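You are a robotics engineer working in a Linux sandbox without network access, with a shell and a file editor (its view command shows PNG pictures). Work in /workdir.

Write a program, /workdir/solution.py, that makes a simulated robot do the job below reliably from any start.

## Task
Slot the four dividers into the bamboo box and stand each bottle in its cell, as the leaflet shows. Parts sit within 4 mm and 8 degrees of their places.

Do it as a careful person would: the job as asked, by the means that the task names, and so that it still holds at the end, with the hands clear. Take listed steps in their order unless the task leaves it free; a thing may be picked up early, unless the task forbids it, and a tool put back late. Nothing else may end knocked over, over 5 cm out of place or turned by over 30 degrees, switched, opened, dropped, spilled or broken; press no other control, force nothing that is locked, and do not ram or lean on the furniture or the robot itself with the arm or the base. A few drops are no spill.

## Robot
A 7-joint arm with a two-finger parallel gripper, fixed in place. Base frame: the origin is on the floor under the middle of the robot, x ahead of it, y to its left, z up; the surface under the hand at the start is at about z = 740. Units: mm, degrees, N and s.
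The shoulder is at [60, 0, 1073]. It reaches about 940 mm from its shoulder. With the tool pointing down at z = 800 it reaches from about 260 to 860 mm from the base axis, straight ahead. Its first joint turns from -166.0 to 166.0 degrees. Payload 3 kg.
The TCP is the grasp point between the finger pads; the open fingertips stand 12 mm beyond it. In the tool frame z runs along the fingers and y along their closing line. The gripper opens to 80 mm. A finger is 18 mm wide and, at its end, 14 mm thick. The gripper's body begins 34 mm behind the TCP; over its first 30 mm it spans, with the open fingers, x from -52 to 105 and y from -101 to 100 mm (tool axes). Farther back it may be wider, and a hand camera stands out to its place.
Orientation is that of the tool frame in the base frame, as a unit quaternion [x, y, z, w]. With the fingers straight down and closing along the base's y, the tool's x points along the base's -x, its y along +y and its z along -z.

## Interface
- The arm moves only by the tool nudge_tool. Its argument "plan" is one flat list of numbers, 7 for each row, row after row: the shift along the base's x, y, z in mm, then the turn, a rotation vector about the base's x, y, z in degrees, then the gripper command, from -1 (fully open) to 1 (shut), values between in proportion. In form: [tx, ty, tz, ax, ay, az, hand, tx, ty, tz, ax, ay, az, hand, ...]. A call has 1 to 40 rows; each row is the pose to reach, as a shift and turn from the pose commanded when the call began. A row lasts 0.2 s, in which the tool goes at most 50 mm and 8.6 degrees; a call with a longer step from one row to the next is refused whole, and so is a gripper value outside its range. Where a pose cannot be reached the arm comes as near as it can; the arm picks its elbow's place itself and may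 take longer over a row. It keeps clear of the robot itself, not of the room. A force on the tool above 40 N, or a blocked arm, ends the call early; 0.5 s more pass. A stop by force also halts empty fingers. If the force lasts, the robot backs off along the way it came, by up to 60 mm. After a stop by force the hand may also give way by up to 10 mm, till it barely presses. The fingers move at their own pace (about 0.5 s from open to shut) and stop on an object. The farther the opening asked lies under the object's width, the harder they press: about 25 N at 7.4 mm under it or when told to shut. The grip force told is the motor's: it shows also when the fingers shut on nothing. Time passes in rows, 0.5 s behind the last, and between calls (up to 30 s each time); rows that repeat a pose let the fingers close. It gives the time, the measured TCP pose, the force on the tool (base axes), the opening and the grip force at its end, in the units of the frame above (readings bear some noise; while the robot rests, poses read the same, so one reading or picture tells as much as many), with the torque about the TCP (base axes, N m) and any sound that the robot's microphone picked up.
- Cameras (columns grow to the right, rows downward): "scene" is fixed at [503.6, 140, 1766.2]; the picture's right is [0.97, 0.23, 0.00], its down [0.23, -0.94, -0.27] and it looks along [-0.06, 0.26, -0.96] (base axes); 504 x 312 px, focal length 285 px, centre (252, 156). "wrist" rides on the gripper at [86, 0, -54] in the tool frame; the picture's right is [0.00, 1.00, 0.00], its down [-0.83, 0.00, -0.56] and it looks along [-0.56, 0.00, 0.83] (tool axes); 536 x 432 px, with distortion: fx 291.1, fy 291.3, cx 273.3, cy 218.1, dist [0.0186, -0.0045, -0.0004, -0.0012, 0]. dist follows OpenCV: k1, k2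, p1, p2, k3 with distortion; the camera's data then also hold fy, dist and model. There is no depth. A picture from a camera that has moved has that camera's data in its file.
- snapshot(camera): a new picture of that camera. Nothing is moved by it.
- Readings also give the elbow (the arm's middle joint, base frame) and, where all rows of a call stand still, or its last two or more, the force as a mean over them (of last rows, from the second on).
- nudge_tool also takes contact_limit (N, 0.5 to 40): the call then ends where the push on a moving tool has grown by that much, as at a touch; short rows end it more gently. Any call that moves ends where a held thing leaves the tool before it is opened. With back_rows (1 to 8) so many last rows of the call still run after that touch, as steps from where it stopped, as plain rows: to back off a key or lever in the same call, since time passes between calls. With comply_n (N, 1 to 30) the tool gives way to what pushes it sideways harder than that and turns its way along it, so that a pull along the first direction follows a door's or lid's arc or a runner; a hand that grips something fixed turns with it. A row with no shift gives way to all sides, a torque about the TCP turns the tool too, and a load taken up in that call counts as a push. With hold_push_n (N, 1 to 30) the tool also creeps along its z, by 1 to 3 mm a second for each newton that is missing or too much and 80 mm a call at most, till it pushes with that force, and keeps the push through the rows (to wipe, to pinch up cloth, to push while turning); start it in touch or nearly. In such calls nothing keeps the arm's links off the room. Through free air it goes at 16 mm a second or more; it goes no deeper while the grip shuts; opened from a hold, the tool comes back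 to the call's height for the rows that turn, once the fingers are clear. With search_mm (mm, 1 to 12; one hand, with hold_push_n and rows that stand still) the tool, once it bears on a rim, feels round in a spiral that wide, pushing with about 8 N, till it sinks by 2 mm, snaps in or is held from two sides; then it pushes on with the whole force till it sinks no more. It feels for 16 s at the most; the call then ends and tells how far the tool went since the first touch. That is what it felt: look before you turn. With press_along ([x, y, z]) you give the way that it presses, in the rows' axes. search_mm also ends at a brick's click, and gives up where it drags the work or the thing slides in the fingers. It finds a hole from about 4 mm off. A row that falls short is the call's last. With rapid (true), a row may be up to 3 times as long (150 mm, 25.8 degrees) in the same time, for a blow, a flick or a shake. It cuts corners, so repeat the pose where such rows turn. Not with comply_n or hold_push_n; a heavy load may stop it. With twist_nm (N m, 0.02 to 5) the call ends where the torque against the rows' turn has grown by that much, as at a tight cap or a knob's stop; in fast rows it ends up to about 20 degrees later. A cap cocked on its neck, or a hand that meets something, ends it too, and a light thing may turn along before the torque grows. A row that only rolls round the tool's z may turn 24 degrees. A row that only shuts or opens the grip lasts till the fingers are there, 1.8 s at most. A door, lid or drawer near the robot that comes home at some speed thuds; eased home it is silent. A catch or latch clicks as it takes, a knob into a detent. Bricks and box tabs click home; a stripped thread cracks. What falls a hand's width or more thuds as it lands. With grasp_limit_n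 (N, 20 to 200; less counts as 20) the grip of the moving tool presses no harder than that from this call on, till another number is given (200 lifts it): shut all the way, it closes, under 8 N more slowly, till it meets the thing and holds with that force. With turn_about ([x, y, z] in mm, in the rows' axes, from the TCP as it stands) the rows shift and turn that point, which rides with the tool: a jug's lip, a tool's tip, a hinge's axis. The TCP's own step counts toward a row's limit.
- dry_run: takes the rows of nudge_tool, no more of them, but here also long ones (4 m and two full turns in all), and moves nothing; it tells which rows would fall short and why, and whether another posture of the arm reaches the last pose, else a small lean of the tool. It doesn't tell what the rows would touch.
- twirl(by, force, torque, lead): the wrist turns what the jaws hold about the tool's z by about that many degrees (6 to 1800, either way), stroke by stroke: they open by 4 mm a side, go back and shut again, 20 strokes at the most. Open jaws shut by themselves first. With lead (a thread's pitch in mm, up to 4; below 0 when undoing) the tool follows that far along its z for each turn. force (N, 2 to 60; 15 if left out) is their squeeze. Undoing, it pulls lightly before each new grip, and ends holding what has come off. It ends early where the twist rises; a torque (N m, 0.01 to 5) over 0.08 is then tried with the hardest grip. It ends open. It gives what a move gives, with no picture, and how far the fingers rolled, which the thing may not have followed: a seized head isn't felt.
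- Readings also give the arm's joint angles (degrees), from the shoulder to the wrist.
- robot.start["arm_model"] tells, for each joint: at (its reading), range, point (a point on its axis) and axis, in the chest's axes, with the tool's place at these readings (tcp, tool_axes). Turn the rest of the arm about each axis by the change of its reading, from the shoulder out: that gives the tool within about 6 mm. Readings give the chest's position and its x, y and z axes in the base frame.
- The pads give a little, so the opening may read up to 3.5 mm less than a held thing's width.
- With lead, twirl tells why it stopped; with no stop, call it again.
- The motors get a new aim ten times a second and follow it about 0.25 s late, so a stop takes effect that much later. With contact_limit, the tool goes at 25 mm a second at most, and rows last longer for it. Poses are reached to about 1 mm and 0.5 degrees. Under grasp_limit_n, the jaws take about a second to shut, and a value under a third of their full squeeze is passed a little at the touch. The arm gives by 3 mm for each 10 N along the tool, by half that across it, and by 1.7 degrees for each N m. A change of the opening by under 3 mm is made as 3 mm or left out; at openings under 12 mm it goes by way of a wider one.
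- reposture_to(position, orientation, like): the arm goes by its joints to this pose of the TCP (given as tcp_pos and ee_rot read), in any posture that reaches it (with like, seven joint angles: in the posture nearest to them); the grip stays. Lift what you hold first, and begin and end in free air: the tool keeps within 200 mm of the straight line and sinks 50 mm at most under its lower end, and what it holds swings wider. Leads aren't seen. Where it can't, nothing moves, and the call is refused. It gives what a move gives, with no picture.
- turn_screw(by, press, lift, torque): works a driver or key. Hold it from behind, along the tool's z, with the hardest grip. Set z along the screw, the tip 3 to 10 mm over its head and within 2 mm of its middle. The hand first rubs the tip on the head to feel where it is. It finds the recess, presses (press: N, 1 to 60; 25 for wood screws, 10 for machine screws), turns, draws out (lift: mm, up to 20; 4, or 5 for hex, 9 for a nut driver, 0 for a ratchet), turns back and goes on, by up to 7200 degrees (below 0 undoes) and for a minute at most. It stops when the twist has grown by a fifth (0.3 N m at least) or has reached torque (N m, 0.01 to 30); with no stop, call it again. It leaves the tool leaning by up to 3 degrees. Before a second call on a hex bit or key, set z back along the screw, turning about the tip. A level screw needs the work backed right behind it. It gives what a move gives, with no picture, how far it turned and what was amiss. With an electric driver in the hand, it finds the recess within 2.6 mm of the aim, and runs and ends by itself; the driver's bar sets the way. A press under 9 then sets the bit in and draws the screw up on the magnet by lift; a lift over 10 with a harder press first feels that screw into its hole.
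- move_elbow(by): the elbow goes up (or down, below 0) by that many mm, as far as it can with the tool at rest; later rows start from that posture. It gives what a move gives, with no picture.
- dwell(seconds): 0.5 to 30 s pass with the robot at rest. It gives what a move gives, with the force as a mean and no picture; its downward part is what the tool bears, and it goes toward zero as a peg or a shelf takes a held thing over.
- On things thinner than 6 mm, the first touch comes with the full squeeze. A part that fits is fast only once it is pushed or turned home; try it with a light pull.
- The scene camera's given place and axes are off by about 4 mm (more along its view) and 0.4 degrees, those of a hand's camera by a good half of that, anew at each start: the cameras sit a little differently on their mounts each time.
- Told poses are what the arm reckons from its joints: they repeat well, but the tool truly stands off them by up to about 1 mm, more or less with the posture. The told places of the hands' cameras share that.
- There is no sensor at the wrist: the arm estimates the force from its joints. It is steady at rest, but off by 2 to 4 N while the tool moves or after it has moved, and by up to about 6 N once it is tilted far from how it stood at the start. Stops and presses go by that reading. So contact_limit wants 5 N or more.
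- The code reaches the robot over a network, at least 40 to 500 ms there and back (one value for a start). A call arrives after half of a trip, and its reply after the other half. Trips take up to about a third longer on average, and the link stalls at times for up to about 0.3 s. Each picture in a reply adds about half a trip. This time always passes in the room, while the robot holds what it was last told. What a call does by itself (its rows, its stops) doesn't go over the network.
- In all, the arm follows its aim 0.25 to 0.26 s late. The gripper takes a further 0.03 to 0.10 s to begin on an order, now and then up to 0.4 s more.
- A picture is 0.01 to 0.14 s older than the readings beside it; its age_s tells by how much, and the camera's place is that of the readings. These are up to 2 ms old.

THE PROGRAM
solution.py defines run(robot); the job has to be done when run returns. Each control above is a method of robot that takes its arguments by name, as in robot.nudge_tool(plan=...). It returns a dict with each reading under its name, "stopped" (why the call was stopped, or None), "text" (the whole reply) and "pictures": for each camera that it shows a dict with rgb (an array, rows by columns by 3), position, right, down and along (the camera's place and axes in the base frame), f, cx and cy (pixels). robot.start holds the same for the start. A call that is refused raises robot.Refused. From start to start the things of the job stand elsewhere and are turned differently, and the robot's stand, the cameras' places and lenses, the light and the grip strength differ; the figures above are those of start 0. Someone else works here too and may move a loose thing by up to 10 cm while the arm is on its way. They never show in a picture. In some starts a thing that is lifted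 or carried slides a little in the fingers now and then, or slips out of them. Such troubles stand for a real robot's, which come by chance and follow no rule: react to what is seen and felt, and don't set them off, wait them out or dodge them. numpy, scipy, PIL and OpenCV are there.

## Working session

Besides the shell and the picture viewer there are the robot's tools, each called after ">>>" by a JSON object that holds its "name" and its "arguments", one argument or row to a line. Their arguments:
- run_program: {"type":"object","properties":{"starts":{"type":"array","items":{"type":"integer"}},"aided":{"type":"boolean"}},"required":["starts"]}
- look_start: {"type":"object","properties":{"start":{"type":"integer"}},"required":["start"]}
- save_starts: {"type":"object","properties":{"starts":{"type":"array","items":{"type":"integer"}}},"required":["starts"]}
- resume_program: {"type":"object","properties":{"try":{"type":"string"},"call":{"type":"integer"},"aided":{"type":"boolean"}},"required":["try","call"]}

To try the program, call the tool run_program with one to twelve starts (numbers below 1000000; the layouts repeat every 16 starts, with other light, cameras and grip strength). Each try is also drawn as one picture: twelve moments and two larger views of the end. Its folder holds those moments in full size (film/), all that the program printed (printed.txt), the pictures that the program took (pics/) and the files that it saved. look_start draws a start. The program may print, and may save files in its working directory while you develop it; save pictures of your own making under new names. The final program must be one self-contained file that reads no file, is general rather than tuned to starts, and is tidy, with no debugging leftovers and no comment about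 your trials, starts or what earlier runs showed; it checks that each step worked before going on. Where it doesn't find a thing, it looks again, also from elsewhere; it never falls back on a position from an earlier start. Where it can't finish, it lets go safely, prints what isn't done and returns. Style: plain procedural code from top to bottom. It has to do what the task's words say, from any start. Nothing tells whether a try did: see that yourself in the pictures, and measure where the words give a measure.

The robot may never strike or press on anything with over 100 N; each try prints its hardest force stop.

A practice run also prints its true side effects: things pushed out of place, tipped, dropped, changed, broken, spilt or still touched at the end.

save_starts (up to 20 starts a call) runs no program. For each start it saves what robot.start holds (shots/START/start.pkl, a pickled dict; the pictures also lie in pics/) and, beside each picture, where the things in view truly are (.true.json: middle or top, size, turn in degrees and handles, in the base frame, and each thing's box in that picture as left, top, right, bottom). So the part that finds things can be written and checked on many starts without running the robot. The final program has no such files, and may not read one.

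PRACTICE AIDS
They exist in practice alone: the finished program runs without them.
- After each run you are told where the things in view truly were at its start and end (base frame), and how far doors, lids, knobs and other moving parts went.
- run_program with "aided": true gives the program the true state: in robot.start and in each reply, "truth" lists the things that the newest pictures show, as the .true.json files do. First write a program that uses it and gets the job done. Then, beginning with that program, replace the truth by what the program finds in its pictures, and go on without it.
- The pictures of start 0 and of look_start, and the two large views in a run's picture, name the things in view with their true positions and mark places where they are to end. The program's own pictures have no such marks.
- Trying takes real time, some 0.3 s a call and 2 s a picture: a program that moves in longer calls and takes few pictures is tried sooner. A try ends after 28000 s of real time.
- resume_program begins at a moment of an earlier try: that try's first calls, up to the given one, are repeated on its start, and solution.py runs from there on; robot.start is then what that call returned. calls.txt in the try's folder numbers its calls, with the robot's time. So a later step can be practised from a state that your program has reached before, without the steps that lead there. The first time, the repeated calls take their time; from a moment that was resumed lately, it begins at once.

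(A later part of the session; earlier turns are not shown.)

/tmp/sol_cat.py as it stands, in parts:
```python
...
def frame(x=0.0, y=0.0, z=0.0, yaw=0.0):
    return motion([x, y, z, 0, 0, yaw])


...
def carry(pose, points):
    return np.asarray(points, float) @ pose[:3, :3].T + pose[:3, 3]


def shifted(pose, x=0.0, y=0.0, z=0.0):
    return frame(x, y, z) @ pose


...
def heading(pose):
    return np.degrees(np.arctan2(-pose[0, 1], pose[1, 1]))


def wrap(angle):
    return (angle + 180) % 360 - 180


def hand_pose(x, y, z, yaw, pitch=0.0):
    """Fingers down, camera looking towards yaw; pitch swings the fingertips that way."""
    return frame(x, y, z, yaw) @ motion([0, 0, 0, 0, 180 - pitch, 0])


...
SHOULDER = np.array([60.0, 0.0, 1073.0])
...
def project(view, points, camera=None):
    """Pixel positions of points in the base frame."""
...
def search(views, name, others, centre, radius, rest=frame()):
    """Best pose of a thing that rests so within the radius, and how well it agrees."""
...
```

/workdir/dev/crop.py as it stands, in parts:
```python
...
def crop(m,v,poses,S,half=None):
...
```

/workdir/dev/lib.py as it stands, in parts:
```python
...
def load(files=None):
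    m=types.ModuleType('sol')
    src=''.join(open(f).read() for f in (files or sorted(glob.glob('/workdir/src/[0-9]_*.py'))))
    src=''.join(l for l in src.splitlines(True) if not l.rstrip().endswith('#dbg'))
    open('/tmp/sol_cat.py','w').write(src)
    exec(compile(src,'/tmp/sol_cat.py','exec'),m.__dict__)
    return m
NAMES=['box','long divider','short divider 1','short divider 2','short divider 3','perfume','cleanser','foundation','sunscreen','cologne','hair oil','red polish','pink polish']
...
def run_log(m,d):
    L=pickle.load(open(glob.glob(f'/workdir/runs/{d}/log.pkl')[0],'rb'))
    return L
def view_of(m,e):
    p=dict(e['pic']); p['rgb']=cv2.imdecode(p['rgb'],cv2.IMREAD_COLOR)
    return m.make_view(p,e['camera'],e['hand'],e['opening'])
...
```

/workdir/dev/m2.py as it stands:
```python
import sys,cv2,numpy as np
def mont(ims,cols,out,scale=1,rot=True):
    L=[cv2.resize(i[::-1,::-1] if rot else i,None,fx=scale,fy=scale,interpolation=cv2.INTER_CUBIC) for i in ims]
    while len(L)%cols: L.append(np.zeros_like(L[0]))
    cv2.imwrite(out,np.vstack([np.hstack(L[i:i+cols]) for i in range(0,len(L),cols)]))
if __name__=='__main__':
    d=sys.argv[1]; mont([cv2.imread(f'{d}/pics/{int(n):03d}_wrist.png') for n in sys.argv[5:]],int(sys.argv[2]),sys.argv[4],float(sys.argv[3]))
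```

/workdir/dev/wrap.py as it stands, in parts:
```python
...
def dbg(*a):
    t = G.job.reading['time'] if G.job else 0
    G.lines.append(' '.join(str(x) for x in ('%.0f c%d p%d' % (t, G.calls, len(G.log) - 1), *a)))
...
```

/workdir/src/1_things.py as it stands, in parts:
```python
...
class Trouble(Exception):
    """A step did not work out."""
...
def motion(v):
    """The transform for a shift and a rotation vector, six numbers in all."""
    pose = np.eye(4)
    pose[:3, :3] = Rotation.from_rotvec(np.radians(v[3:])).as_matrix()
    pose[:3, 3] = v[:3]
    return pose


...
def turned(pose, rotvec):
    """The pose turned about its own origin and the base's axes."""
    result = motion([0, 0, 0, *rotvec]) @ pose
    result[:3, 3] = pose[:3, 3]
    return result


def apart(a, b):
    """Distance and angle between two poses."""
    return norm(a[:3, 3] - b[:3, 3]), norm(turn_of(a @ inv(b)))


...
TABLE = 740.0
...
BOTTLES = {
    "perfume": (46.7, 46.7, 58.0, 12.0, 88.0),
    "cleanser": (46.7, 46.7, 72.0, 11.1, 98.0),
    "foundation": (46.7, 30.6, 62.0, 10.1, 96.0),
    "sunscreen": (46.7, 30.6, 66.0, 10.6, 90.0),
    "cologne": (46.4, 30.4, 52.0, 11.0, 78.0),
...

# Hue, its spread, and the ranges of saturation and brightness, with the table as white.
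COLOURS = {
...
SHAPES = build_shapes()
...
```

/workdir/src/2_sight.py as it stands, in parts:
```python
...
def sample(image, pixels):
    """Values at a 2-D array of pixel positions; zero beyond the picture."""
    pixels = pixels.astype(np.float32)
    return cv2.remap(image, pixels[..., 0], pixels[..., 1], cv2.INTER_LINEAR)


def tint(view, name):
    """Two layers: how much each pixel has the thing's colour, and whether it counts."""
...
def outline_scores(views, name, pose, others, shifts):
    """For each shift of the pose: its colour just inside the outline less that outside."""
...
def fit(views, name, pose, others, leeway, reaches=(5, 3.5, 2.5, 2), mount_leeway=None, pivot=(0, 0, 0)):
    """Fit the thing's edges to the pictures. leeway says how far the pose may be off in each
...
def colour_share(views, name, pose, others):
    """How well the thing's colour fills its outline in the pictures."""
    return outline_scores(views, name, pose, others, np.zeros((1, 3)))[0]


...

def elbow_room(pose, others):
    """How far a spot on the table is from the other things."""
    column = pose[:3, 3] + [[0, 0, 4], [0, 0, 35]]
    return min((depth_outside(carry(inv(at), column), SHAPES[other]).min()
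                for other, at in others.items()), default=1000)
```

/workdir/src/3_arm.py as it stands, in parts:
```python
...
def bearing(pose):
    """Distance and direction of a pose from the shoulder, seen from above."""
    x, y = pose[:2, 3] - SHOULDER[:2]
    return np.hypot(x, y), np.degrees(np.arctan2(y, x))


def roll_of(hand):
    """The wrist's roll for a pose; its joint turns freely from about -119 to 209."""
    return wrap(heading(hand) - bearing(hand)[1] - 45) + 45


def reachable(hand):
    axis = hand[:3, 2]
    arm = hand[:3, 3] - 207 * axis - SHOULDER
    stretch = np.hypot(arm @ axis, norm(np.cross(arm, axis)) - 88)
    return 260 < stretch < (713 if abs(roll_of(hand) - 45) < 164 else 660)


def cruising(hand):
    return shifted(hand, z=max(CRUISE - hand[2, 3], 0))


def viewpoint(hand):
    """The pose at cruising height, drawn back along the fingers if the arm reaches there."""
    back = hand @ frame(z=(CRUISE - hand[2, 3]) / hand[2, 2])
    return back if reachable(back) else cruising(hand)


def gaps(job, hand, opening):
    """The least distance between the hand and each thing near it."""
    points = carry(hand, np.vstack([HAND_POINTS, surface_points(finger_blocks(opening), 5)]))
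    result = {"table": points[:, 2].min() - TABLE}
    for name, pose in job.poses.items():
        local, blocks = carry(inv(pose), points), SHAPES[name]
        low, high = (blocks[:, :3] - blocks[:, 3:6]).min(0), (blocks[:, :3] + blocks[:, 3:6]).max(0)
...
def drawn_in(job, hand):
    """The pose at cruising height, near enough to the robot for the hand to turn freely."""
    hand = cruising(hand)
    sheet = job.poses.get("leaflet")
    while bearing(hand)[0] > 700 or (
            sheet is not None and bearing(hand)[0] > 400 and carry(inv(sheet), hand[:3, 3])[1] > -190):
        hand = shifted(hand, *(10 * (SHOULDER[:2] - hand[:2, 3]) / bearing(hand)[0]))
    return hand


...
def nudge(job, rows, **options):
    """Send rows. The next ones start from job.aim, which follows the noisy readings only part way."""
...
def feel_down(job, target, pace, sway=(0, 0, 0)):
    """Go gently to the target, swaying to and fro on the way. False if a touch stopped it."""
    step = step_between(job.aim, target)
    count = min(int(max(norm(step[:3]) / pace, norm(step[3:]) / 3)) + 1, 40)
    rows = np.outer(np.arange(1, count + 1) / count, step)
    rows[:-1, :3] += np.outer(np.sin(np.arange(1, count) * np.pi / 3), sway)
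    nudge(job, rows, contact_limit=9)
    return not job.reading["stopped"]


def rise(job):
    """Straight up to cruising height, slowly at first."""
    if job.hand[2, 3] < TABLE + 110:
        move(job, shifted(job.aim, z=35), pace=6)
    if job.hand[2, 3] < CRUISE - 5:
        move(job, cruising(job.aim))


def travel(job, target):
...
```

```bash
cd /workdir && grep -E "^3[0-2][0-9] " runs/015_start18/dbg.txt | sed 's/np.float64//g' | cut -c1-170 | head -14;  for s in 19 27 28; do echo == $s; sed -n '/FORCED/,$p' runs/015_start$s/dbg.txt | grep -E "FORCED|TROUBLE|spot|grasp|gone|shut" | sed 's/np.float64//g' | cut -c1-130 | head -$((s==28?45:14)) | tail -24; done
```

```text
302 c152 p40 move [-124.2   46.7    0.     0.     0.    77.2] err [ 0.17 -0.05  0.15  0.12  0.24 -0.3 ] F [-0.8, -0.5, 1.1] [0.17, -0.27, 0.0] w 79.9 
306 c153 p40 move [-124.2   46.7    0.    10.3  -53.4   71.6] err [-0.38 -0.01  0.02 -0.18 -0.1   0.25] F [-0.3, -0.1, -1.5] [0.24, -0.31, 0.03] w 79.9 
306 c154 p41 measure perfume 0.67 TRUE d=[-0.8 -0.6  0.4] yaw=-3.2 tilt=90/90.0
314 c155 p41 move [ -21.7  -24.2 -156.7    0.    -0.    -0.4] err [13.04  0.35 -7.41  0.19 -0.11 -0.06] F [-0.4, -0.1, -1.7] [0.23, -0.32, 0.15] w 45.9 
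314 c156 p42 measure perfume 0.56 TRUE d=[-0.4 -0.6  0.4] yaw=-8.6 tilt=90/90.0
315 c157 p42 move [  5.5   5.8 -23.8   0.   -0.1   0.2] err [ 13.98  -0.85 -18.75  -0.12  -0.11   0.2 ] F [-0.6, -0.5, -2.1] [0.28, -0.35, 0.17] w 45.9 
316 c158 p42 move [ 18.   19.9 -40.8   0.   -0.1   0.2] err [ 13.88  -1.29 -42.36  -0.05   0.08   0.18] F [0.2, -0.5, -2.0] [0.19, -0.31, 0.24] w 45.9 
317 c159 p42 move [0. 0. 0. 0. 0. 0.] err [-0.08  0.    0.06  0.    0.   -0.  ] F [0.1, -0.4, -2.0] [0.17, -0.32, 0.21] w 0.0 
317 c159 p42 shut 0.0 18.9 [0.1, -0.4, -2.0]
318 c160 p42 move [0. 0. 0. 0. 0. 0.] err [-0.09 -0.08 -0.01  0.    0.   -0.  ] F [0.1, -0.5, -2.0] [0.18, -0.32, 0.21] w 45.6 
320 c161 p42 move [ 0.  0. 35.  0. -0.  0.] err [-0.04  0.11  0.33  0.02 -0.14  0.06] F [-0.5, -0.9, -1.7] [0.07, -0.27, 0.0] w 45.6 
321 c162 p42 move [  0.   0. 111.   0.  -0.  -0.] err [ 0.03 -0.07  0.19 -0.04 -0.23  0.02] F [0.0, -0.2, -2.1] [0.34, -0.33, -0.01] w 45.6 
326 c163 p42 move [-20.1  59.5  25.   -0.    0.2 -89.1] err [ 0.08  0.45  0.09 -0.38 -0.09  0.11] F [-2.6, 1.2, -1.9] [-0.13, -0.62, -0.06] w 45.6 
== 19
309 c135 p35 FORCED DROP perfume [404.6 406.4 949.8] 51.8
311 c136 p35 TROUBLE perfume it slipped out of the fingers
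317 c140 p37 spot perfume 0.64 TRUE d=[-0.4  1.   0.4] yaw=68.3 tilt=90/90.0
317 c140 p37 grasp red polish [ -0.   0. -71.   0.   0.   0.] 80 roll 38
335 c148 p39 shut 14.6 20.9 [-0.1, 0.1, 1.0]
358 c158 p40 grasp red polish [ -0.   0. -71.   0.   0.   0.] 80 roll 45
370 c164 p42 shut 14.6 21.1 [-1.3, -0.7, 1.4]
390 c172 p43 grasp red polish [ -0.   0. -71.   0.   0.   0.] 80 roll 45
403 c178 p45 shut 14.6 20.7 [-1.0, -0.7, 1.3]
422 c186 p46 grasp red polish [ -0.   0. -71.   0.   0.   0.] 80 roll 45
434 c192 p48 shut 14.6 21.5 [-0.9, -0.6, 1.5]
453 c200 p49 grasp red polish [ -0.   0. -71.   0.   0.   0.] 80 roll 45
466 c206 p51 shut 14.6 21.1 [-0.4, 0.3, 0.9]
485 c214 p52 grasp red polish [ -0.   0. -71.   0.   0.   0.] 80 roll 45
== 27
283 c144 p36 FORCED DROP perfume [480.3 242.1 950.4] 51.5
284 c145 p36 TROUBLE perfume it slipped out of the fingers
288 c149 p38 spot perfume 0.65 TRUE d=[-0.2  0.7  0.4] yaw=-1.1 tilt=90/90.0
== 28
435 c232 p63 shut 20.7 32.8 [1.1, 1.9, 0.6]
462 c249 p67 grasp sunscreen [ -0.   0. -81.   0.   0.   0.] 90 roll 42
474 c256 p69 shut 20.9 33.2 [0.5, -0.7, 1.1]
480 c259 p69 FORCED DROP sunscreen [424.3 453.4 950.1] 52.0
481 c260 p69 TROUBLE sunscreen it slipped out of the fingers
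487 c264 p71 spot sunscreen 0.79 TRUE d=[-0.  -0.1  0.3] yaw=-21.0 tilt=90/90.0
487 c264 p71 grasp sunscreen [ -4.5   0.  -78.    0.   90.    0. ] 90 roll 41
504 c271 p73 shut 19.8 33.0 [2.6, 1.6, 2.2]
505 c272 p73 TROUBLE sunscreen it slipped out of the fingers
513 c278 p75 spot sunscreen 0.81 TRUE d=[-0.2 -0.8  0.3] yaw=37.2 tilt=90/90.0
513 c278 p75 grasp sunscreen [ -4.5   0.  -78.    0.   90.    0. ] 90 roll 41
529 c285 p77 shut 19.8 33.1 [-0.1, 0.1, -1.4]
553 c294 p78 grasp cologne [ -0.   0. -69.   0.   0.   0.] -60 roll 37
568 c301 p80 shut 21.9 33.5 [-0.5, 2.6, 1.3]
587 c310 p81 grasp cologne [ -0.   0. -69.   0.   0.   0.] -60 roll 45
598 c316 p83 shut 21.9 32.8 [2.1, -0.4, 0.2]
615 c324 p84 grasp cologne [ -0.   0. -69.   0.   0.   0.] -60 roll 45
626 c330 p86 shut 21.9 32.5 [1.7, 0.9, 0.4]
643 c338 p87 grasp cologne [ -0.   0. -69.   0.   0.   0.] -60 roll 45
653 c344 p89 shut 21.9 32.9 [0.9, 0.5, 0.7]
671 c352 p90 grasp cologne [ -0.   0. -69.   0.   0.   0.] -60 roll 45
681 c358 p92 shut 21.9 33.4 [1.6, 0.7, 1.2]
698 c366 p93 grasp cologne [ -0.   0. -69.   0.   0.   0.] -60 roll 45
710 c372 p95 shut 21.9 33.4 [1.7, 0.7, 0.9]
```

```bash
cd /workdir && cat > dev/slips.py <<'EOF'
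import glob,sys,re
for f in sorted(glob.glob('/workdir/runs/0*/dbg.txt')):
    if f.split('/')[3][:3] < sys.argv[1] or f.split('/')[3][:3] in ('013','014'): continue
    L=open(f).read().splitlines(); 
    for i,l in enumerate(L):
        if 'TROUBLE' in l and 'slipped' in l:
            j=max(k for k in range(i) if ' shut ' in L[k]); seg=L[j:i]
            if any('FORCED' in x for x in seg): continue
            mv=[re.search(r'move \[(.*?)\]',x).group(1).split()[:3] for x in seg if ' move ' in x]
            tx=[x for x in seg if 'left the tool' in x and 'TEXT' in x]
            n=sum(' shut ' in x for x in L[:i])
            print(f.split('/')[3],l.split('TROUBLE ')[1].split(' it sl')[0],'| grasp#',n,'t',int(l.split()[0])-int(L[j].split()[0]),'moves',len(mv),' '.join(mv[-1]),'|',re.search(r'in row \d+',tx[0]).group(0) if tx else '', 'thud' if tx and 'thud' in tx[0] else '')
EOF
python3 dev/slips.py 009; ls runs/*/dbg.txt | wc -l; ls dev/*.png runs/012_start22/pics | head
```

```text
011_start10 short divider 1 | grasp# 3 t 2 moves 1 0. 0. 35. | in row 6 
011_start13 cologne | grasp# 9 t 3 moves 2 0. 0. 106.1 | in row 4 thud
011_start6 short divider 1 | grasp# 2 t 1 moves 1 0. 0. 35. | in row 5 
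011_start7 short divider 1 | grasp# 2 t 2 moves 1 0. 0. 35. | in row 6 
012_start21 pink polish | grasp# 12 t 2 moves 1 0. 0. 35. | in row 6 
012_start21 pink polish | grasp# 13 t 5 moves 3 -277.1 237.4 0. | in row 9 thud
012_start29 foundation | grasp# 7 t 2 moves 1 0. 0. 35. | in row 6 
012_start29 foundation | grasp# 8 t 2 moves 1 0. 0. 35. | in row 6 
015_start17 short divider 2 | grasp# 3 t 1 moves 1 0. 0. 35. | in row 6 
015_start17 cleanser | grasp# 8 t 4 moves 2 0. 0. 85.9 | in row 3 
015_start28 perfume | grasp# 6 t 2 moves 1 0. 0. 35. | in row 6 
015_start28 foundation | grasp# 10 t 2 moves 1 0. 0. 35. | in row 6 
015_start28 sunscreen | grasp# 13 t 1 moves 1 0. 0. 35. | in row 5 
015_start28 cologne | grasp# 20 t 1 moves 1 0. 0. 35. | in row 6 
38
dev/a.png
dev/b.png
dev/c.png
dev/mS.png
dev/mW.png

runs/012_start22/pics:
000_scene.json
000_scene.png
000_wrist.json
```

```bash
cd /workdir/dev && python3 - <<'EOF'
from lib import *
m=load()
best=None
for r in ('012_start16','012_start21','012_start25','012_start20'):
    L=run_log(m,r)
    for k,e in enumerate(L):
        if 'leaflet' not in e['poses']: continue
        v=dict(camera=e['camera'],dist=e['pic']['dist'],centre=np.array([e['pic']['cx'],e['pic']['cy']]),focal=np.array([e['pic']['f']]*2))
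        P=m.project(v,m.carry(e['poses']['leaflet'],[(-210,0,0),(210,0,0),(210,0,297),(-210,0,297)]))
        if (P>-10).all() and (P<[546,442]).all():
            a=cv2.contourArea(P.astype(np.float32))
            if best is None or a>best[0]: best=(a,r,k)
print(best)
L=run_log(m,best[1]); e=L[best[2]]; v=view_of(m,e)
xs,zs=np.meshgrid(np.arange(-215,215,0.45),np.arange(302,-5,-0.45))
px=m.project(v,m.carry(e['poses']['leaflet'],np.dstack([xs,0*xs,zs]))).astype(np.float32)
cv2.imwrite('a.png',cv2.remap(np.clip(v['rgb']*200,0,255).astype(np.uint8)[...,::-1],px[...,0],px[...,1],cv2.INTER_CUBIC))
st=pickle.load(open(glob.glob('/workdir/shots/*/start.pkl')[0],'rb'))
am=st['arm_model']; print(type(am)); print(am)
EOF
```

```text
NoneTraceback (most recent call last):
  File "<stdin>", line 14, in <module>
TypeError: 'NoneType' object is not subscriptable
```

View /workdir/dev/a.png

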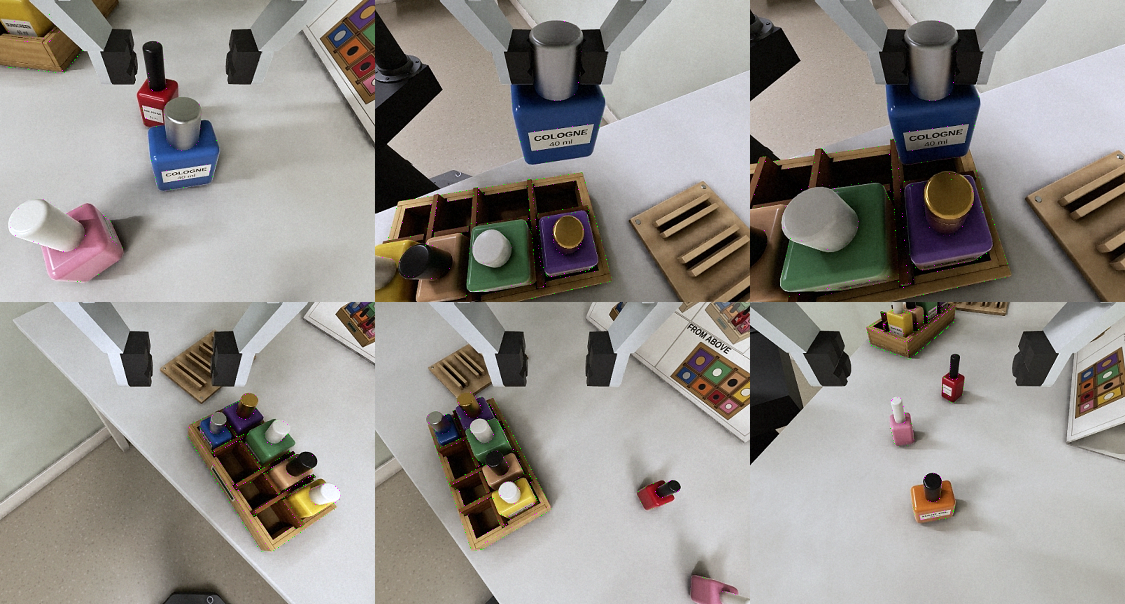

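```bash
cd /workdir/dev && python3 - <<'EOF'
from lib import *
m=load()
best=[]
G=np.array([(x,0,z) for x in range(-210,211,30) for z in range(0,298,27)])
for r in ('012_start16','012_start21','012_start25','012_start20','012_start22','012_start23','012_start31'):
    L=run_log(m,r)
    for k,e in enumerate(L):
        S=L[7]['poses']['leaflet']
        v=dict(camera=e['camera'],dist=e['pic']['dist'],centre=np.array([e['pic']['cx'],e['pic']['cy']]),focal=np.array([e['pic']['f']]*2))
        P=m.project(v,m.carry(S,G))
        best.append((((P>0)&(P<[536,432])).all(1).mean(),r,k))
best.sort(reverse=True); print(best[:4])
_,r,k=best[0]
L=run_log(m,r); e=L[k]; v=view_of(m,e)
xs,zs=np.meshgrid(np.arange(-215,215,0.55),np.arange(302,-5,-0.55))
px=m.project(v,m.carry(L[7]['poses']['leaflet'],np.dstack([xs,0*xs,zs]))).astype(np.float32)
cv2.imwrite('a.png',cv2.remap(np.clip(v['rgb']*200,0,255).astype(np.uint8)[...,::-1],px[...,0],px[...,1],cv2.INTER_CUBIC))
st=pickle.load(open(glob.glob('/workdir/shots/*/start.pkl')[0],'rb'))
am=st['arm_model']; print(am)
EOF
ls /workdir/runs/00[1-6]*/ -d
```

```text
[(np.float64(0.6666666666666666), '012_start31', 1), (np.float64(0.6666666666666666), '012_start22', 1), (np.float64(0.6444444444444445), '012_start20', 1), (np.float64(0.6166666666666667), '012_start21', 1)]
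{'at': [25.7, -12.37, 0.09, 138.08, -0.01, 54.27, 25.69], 'range': [[-164.0, 164.0], [-99.0, 99.0], [-164.0, 164.0], [6.0, 174.0], [-164.0, 164.0], [-33.0, 179.0], [-209.0, 119.0]], 'point': [[60.0, 0.0, 0.0], [60.0, 0.0, 0.0], [-1.0, -29.4, 308.7], [71.5, 5.7, 326.3], [395.7, 162.2, 169.2], [395.7, 162.2, 169.2], [475.0, 200.5, 62.3]], 'axis': [[0.0, 0.0, 1.0], [-0.4336, 0.9011, 0.0], [-0.1931, -0.0929, 0.9768], [-0.435, 0.9004, -0.0003], [0.7313, 0.353, -0.5836], [-0.4351, 0.9004, -0.0005], [0.0006, -0.0002, -1.0]], 'slides': [False, False, False, False, False, False, False], 'tcp': [475.1, 200.5, -37.7], 'tool_axes': [[-1.0, -0.0018, -0.0006], [-0.0018, 1.0, -0.0002], [0.0006, -0.0002, -1.0]]}
/workdir/runs/002_start1/
/workdir/runs/003_start12/
/workdir/runs/004_start12/
/workdir/runs/005_start12/
/workdir/runs/006_start13/
```

View /workdir/dev/a.png

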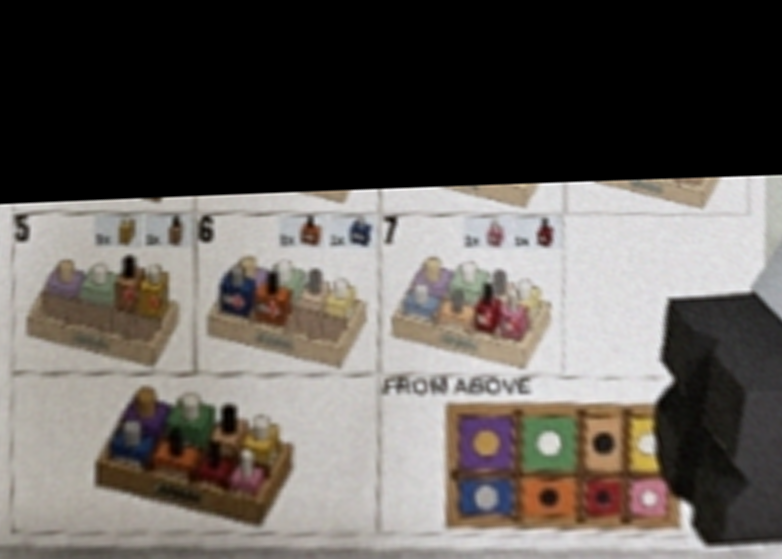

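```bash
cd /workdir && cat > solution.py <<'EOF'
import numpy as np
def run(robot):
    print(robot.start['text'][:900])
    r = robot.dry_run(plan=[-21.7*k/4 if i==0 else -24.2*k/4 if i==1 else -190*k/4 if i==2 else 0 for k in range(1,5) for i in range(7)])
    print(r['text'][:1200]); print([k for k in r])
EOF
```

```text
(no output)
```

>>> {"name": "resume_program", "arguments": {
  "try": "015_start18",
  "call": 153
}}

```text
start 18: the program ran to its end; ended at 306 s after 1 calls; force stops 0; side effects: none; picture: runs/016_start18/film.png
truly, at the start (base frame, mm): bamboo box middle [408.0, 557.0, 759.0], turned 131.0 degrees; long divider middle [219.0, 700.0, 771.0], turned -45.0 degrees; short divider middle [191.0, 672.0, 771.0], turned -45.0 degrees; short divider middle [163.0, 643.0, 771.0], turned -45.0 degrees; short divider middle [134.0, 615.0, 771.0], turned -45.0 degrees; perfume bottle middle [390.0, 408.0, 784.0], turned -18.0 degrees; cleanser bottle middle [777.0, 368.0, 789.0], turned -27.0 degrees; foundation bottle middle [564.0, 127.0, 788.0], turned -136.0 degrees; sunscreen bottle middle [424.0, 328.0, 785.0], turned 98.0 degrees; cologne bottle middle [482.0, 279.0, 779.0], turned -76.0 degrees; hair oil bottle middle [654.0, 384.0, 782.0], turned -87.0 degrees; nail polish bottle middle [324.0, 316.0, 780.0], turned -24.0 degrees; nail polish bottle middle [458.0, 169.0, 780.0], turned 159.0 degrees
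truly, at the end (base frame, mm): bamboo box middle [406.0, 560.0, 759.0], turned 132.0 degrees; long divider middle [412.0, 566.0, 771.0], turned 131.0 degrees; short divider middle [433.0, 529.0, 771.0], turned -139.0 degrees; short divider middle [395.0, 572.0, 771.0], turned -139.0 degrees; short divider middle [368.0, 603.0, 771.0], turned -139.0 degrees; perfume bottle middle [375.0, 395.0, 763.0], turned -40.0 degrees; cleanser bottle middle [777.0, 368.0, 789.0], turned -27.0 degrees; foundation bottle middle [564.0, 127.0, 788.0], turned -136.0 degrees; sunscreen bottle middle [424.0, 328.0, 785.0], turned 98.0 degrees; cologne bottle middle [482.0, 279.0, 779.0], turned -76.0 degrees; hair oil bottle middle [654.0, 384.0, 782.0], turned -87.0 degrees; nail polish bottle middle [601.0, 275.0, 780.0], turned -45.0 degrees; leaflet middle [545.0, 741.0, 873.0], turned -30.0 degrees
time: 306.3
tcp_pos: [351.6, 367.9, 949.9]
ee_rot: [0.824, 0.379, 0.383, -0.178]
force: [-0.3, -0.1, -1.5]
ft_torque: [0.24, -0.31, 0.03]
width: 79.9
gripper_force: 0.0
joint angles: [106.7, -8.1, -58.8, 145.5, -163.0, 11.8, -22.6]
elbow: [127.8, 18.0, 1392.0]
joints allow a turn about the tool's z of: [230.0, -180.0]
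chest position: [0.0, -0.1, 1073.2]
chest axes: [[1.0, 0.0, 0.0], [0.0, 1.0, 0.0], [0.0, 0.0, 1.0]]
would fall short: row 4 (row 4: joint 5 at its end (1 is at the shoulder); short by 47.0 mm and 0.0 degrees; no clear posture reaches the last pose from here; it does with the tool turned by [6.0, 7.0, 12.0] degrees about the base axes)
['stopped', 'text', 'would fall short', 'pictures']
```

```bash
cd /workdir && cp -r src dev/src_v2 && python3 - <<'EOF'
p='src/3_arm.py'; s=open(p).read()
a=s.index('def roll_of'); b=s.index('def cruising')
s=s[:a]+'''def roll_of(hand):
    """The wrist's roll for an upright hand; its joint turns freely from about -119 to 209."""
    return wrap(heading(hand) - bearing(hand)[1] - 45) + 45


def wrist_of(hand):
    """With the elbow up: the wrist's distance from the shoulder, how far the hand is bent down
    from the forearm, and how far its roll is from the middle of its range."""
    axis = hand[:3, 2]
    forearm = flange = hand[:3, 3] - 207 * axis - SHOULDER
    for _ in range(2):
        out = forearm - (forearm @ axis) * axis
        wrist = flange - 88 * out / (norm(out) + 1e-9)
        stretch, across = norm(wrist), norm(wrist[:2])
        corner = np.arccos(min((stretch ** 2 + 393 ** 2 - 327 ** 2) / (2 * 393 * stretch), 1))
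        slope = np.arctan2(wrist[2], across) - corner - np.radians(12)
        forearm, below = (np.array([*np.cos(a) * wrist[:2] / across, np.sin(a)]) for a in (slope, slope - np.pi / 2))
    x, y = forearm @ hand[:3, :2]
    roll = roll_of(hand) + wrap(np.degrees(np.arctan2(-y, -x)) - roll_of(hand))
    return stretch, np.degrees(np.arcsin(axis @ below)), max(abs(roll - 45), abs(roll_of(hand) - 45))


def reachable(hand):
    stretch, bend, roll = wrist_of(hand)
    return 250 < stretch < (713 if roll < 164 else 660) and bend > 0 and roll < 185


'''+s[b:]
open(p,'w').write(s)
EOF
cd dev && cat > t21.py <<'EOF'
from lib import *
m=load()
for h in (m.hand_pose(475,200,1035,0),m.hand_pose(475,200,1035,90),m.hand_pose(475,200,800,115,45),m.hand_pose(475,200,800,115,-45),m.hand_pose(475,200,800,25,45),m.hand_pose(475,200,800,25,-45)): print(np.round(m.wrist_of(h),1),round(m.roll_of(h)))
h=m.frame(351.6,367.9,949.9); h[:3,:3]=m.Rotation.from_quat([0.824, 0.379, 0.383, -0.178]).as_matrix(); print('18',m.wrist_of(h),m.wrist_of(m.shifted(h,-21,-24,-190)))
for r in sorted(glob.glob('../runs/01[12]_*')):
    L=run_log(m,r.split('/')[-1]); W=np.array([m.wrist_of(e['hand']) for e in L]); print(r[8:],W[:,0].min().round(),W[:,0].max().round(),W[:,1].min().round(),W[:,2].max().round(),end=' | ')
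t=time.time()
for i in range(1000): m.reachable(h)
print(time.time()-t)
EOF
python3 t21.py
```

```text
[409.2  54.3  70.7] -26
[409.2  54.3  19.3] 64
[444.8  23.9 105.5] 89
[446.7  25.1  44.3] 89
[382.  -26.6 224.4] -1
[548.6  80.2  45.7] -1
18 (np.float64(375.7681969439262), np.float64(-10.295518394731017), np.float64(132.8816088303779)) (np.float64(354.13072577355837), np.float64(-42.0080526084463), np.float64(132.678702936285))
011_start10 405.0 695.0 24.0 174.0 | 011_start12 320.0 616.0 22.0 167.0 | 011_start13 313.0 697.0 16.0 107.0 | 011_start14 430.0 708.0 29.0 160.0 | 011_start15 345.0 693.0 18.0 147.0 | 011_start3 286.0 647.0 21.0 179.0 | 011_start6 430.0 661.0 42.0 145.0 | 011_start7 430.0 713.0 26.0 107.0 | 011_start9 430.0 665.0 59.0 107.0 | 012_start16 327.0 703.0 20.0 137.0 | 012_start20 334.0 684.0 24.0 107.0 | 012_start21 356.0 710.0 25.0 107.0 | 012_start22 392.0 693.0 27.0 145.0 | 012_start23 353.0 713.0 21.0 107.0 | 012_start25 430.0 704.0 29.0 136.0 | 012_start29 312.0 702.0 17.0 108.0 | 012_start31 346.0 694.0 23.0 147.0 | 0.05851888656616211
```

```bash
cd /workdir && python3 - <<'EOF'
p='src/3_arm.py'; s=open(p).read()
s=s.replace('''    """The pose at cruising height, near enough to the robot for the hand to turn freely."""
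    hand = cruising(hand)
''','''    """The pose at cruising height, upright and near enough to the robot for the hand to turn freely."""
    pitch = np.degrees(np.arcsin(np.clip(hand[2, 0], -0.31, 0.31)))
    hand = cruising(hand_pose(*hand[:3, 3], heading(hand), -pitch))
''')
s=s.replace('''    nudge(job, rows, contact_limit=9)
    return''','''    nudge(job, rows, contact_limit=9)
    if not job.reading["stopped"] and apart(job.hand, target)[0] > 8:
        raise Trouble("the arm did not get there (out of reach)")
    return''')
s=s.replace('''    rise(job)
    joint = -job.reading["joint angles"][6]
    roll = joint + wrap(roll_of(job.hand) - joint)
    turn = roll_of(target) - roll + wrap(bearing(target)[1] - bearing(job.hand)[1])
    stops = []
    if abs(turn) > 12 or apart(job.hand, target)[0] > 120:
        first, last = drawn_in(job, job.hand), drawn_in(job, target)
''','''    rise(job)
    joint = -job.reading["joint angles"][6]
    roll = joint + wrap(roll_of(job.hand) - joint)
    turn = roll_of(target) - roll + wrap(bearing(target)[1] - bearing(job.hand)[1])
    stops = []
    if abs(turn) > 12 or apart(job.hand, target)[0] > 120:
        first, last = drawn_in(job, job.hand), drawn_in(job, target)
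''')
open(p,'w').write(s)

p='src/2_sight.py'; s=open(p).read()
s=s.replace('''def elbow_room(pose, others):''','''def search_anyhow(views, name, others, centre, radius):
    """Best pose of a bottle at any height and in any attitude, and how well it agrees."""
    line = np.arange(-radius, radius, 8.0)
    points = np.stack(np.meshgrid(centre[0] + line, centre[1] + line, TABLE + np.arange(15, 130, 8.0)), -1)
    sums = sum(sample(tint(view, name), project(view, points.reshape(len(line), -1, 3))) for view in views)
    filled = gaussian_filter((sums[..., 0] / np.maximum(sums[..., 1], 2)).reshape(points.shape[:3]), 1.4)
    middle = frame(*SHAPES[name][0, :3])
    grid = np.array(list(itertools.product((-2, -1, 0, 1, 2), repeat=3)))

    def best_of(poses, step):
        scores = [outline_scores(views, name, pose @ inv(middle), others, step * grid) for pose in poses]
        found = [(shifted(pose, *step * grid[s.argmax()]), s.max()) for pose, s in zip(poses, scores)]
        return sorted(found, key=lambda f: -f[1])

    rough = []
    for _ in range(2):
        peak = points.reshape(-1, 3)[filled.argmax()]
        filled[norm(points - peak, axis=-1) < 50] = 0
        rough += best_of([motion([*peak, *turn]) for turn in ATTITUDES.as_rotvec(degrees=True)], 6)
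    found = []
    for pose, _ in sorted(rough, key=lambda f: -f[1])[:4]:
        for turn, step in ((10, 3), (10, 2), (5, 1.5)):
            pose = best_of([turned(pose, turn * way) for way in grid if abs(way).max() < 2], step)[0][0]
        for quarter in QUARTER_TURNS:
            at, share, _ = fit(views, name, pose @ quarter @ inv(middle), others, (4, 4, 4, 6, 6, 6),
                               (7, 5, 3.5, 2.5, 2), pivot=middle[:3, 3])
            found.append((at, share * colour_share(views, name, at, others)))
    return max(found, key=lambda f: f[1])


def elbow_room(pose, others):''')
open(p,'w').write(s)

p='src/1_things.py'; s=open(p).read()
s=s.replace('''# Hue, its spread,''','''# Attitudes to try for a fallen bottle: all round, and those that give much the same outline.
ATTITUDES = Rotation.random(250, random_state=0)
QUARTER_TURNS = [motion([0, 0, 0, *turn]) @ frame(yaw=yaw) for yaw in (0, 90) for turn in (
    (0, 0, 0), (180, 0, 0), (90, 0, 0), (-90, 0, 0), (0, 90, 0), (0, -90, 0))]

# Hue, its spread,''')
open(p,'w').write(s)
EOF
cd dev && cat > t22.py <<'EOF'
from lib import *
from crop import crop
m=load(); ims=[]
for a in sys.argv[1:]:
    r,ks,name=a.split(':'); name=[n for n in NAMES if n.startswith(name)][0]
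    L=run_log(m,r); ks=[int(k) for k in ks.split(',')]; V=[view_of(m,L[k]) for k in ks]; e=L[ks[-1]]
    oth={n:p for n,p in e['poses'].items() if n!=name}; T=e['truth'][name]
    t=time.time(); p,q=m.search_anyhow(V,name,oth,np.array(T['centre'][:2])+[30,-40],150)
    print(a,'q %.2f'%q,'d',m.carry(p,(0,0,m.BOTTLES[name][4]/2))-T['centre'],'tilt',T['tilt'],round(np.degrees(np.arccos(p[2,2]))),'t %.0f'%(time.time()-t))
    for v in V[:2]: ims.append(crop(m,v,[(name,p,(0,255,0),oth)],200,60))
mont(ims,6,'a.png',1,False)
EOF
python3 -c "
from lib import *
m=load()
h=m.hand_pose(0,0,0,30,-10); print(h[2,0], np.sin(np.radians(10)))"
python3 t22.py 015_start17:54,55:cleanser 015_start18:36,37:perfume 015_start19:36,37:perfume 015_start27:37,38:perfume 015_start28:70,71:sunscreen 011_start13:64,65:cologne
```

```text
0.17364817766693047 0.17364817766693033Traceback (most recent call last):
  File "/workdir/dev/t22.py", line 2, in <module>
    from crop import crop
  File "/workdir/dev/crop.py", line 4, in <module>
    S=int(sys.argv[2])
ValueError: invalid literal for int() with base 10: '015_start18:36,37:perfume'
```

```bash
cd /workdir/dev && sed -i 's/^S=int(sys.argv\[2\])/S=int(sys.argv[2]) if __name__=="__main__" else 0/' crop.py && python3 t22.py 015_start17:54,55:cleanser 015_start18:36,37:perfume 015_start19:36,37:perfume 015_start27:37,38:perfume 015_start28:70,71:sunscreen 011_start13:64,65:cologne
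```

```text
015_start17:54,55:cleanser q 0.57 d [-0.09 -0.5   0.72] tilt 0 0 t 6
015_start18:36,37:perfume q 0.73 d [-0.35  0.31  1.55] tilt 90 91 t 6
015_start19:36,37:perfume q 0.71 d [-0.1   0.37  1.34] tilt 90 92 t 6
015_start27:37,38:perfume q 0.67 d [-0.06 -0.15  0.58] tilt 90 92 t 6
015_start28:70,71:sunscreen q 0.55 d [-0.32  1.26  1.9 ] tilt 90 82 t 6
011_start13:64,65:cologne q 0.60 d [-0.19 -1.11  1.37] tilt 90 91 t 6
```

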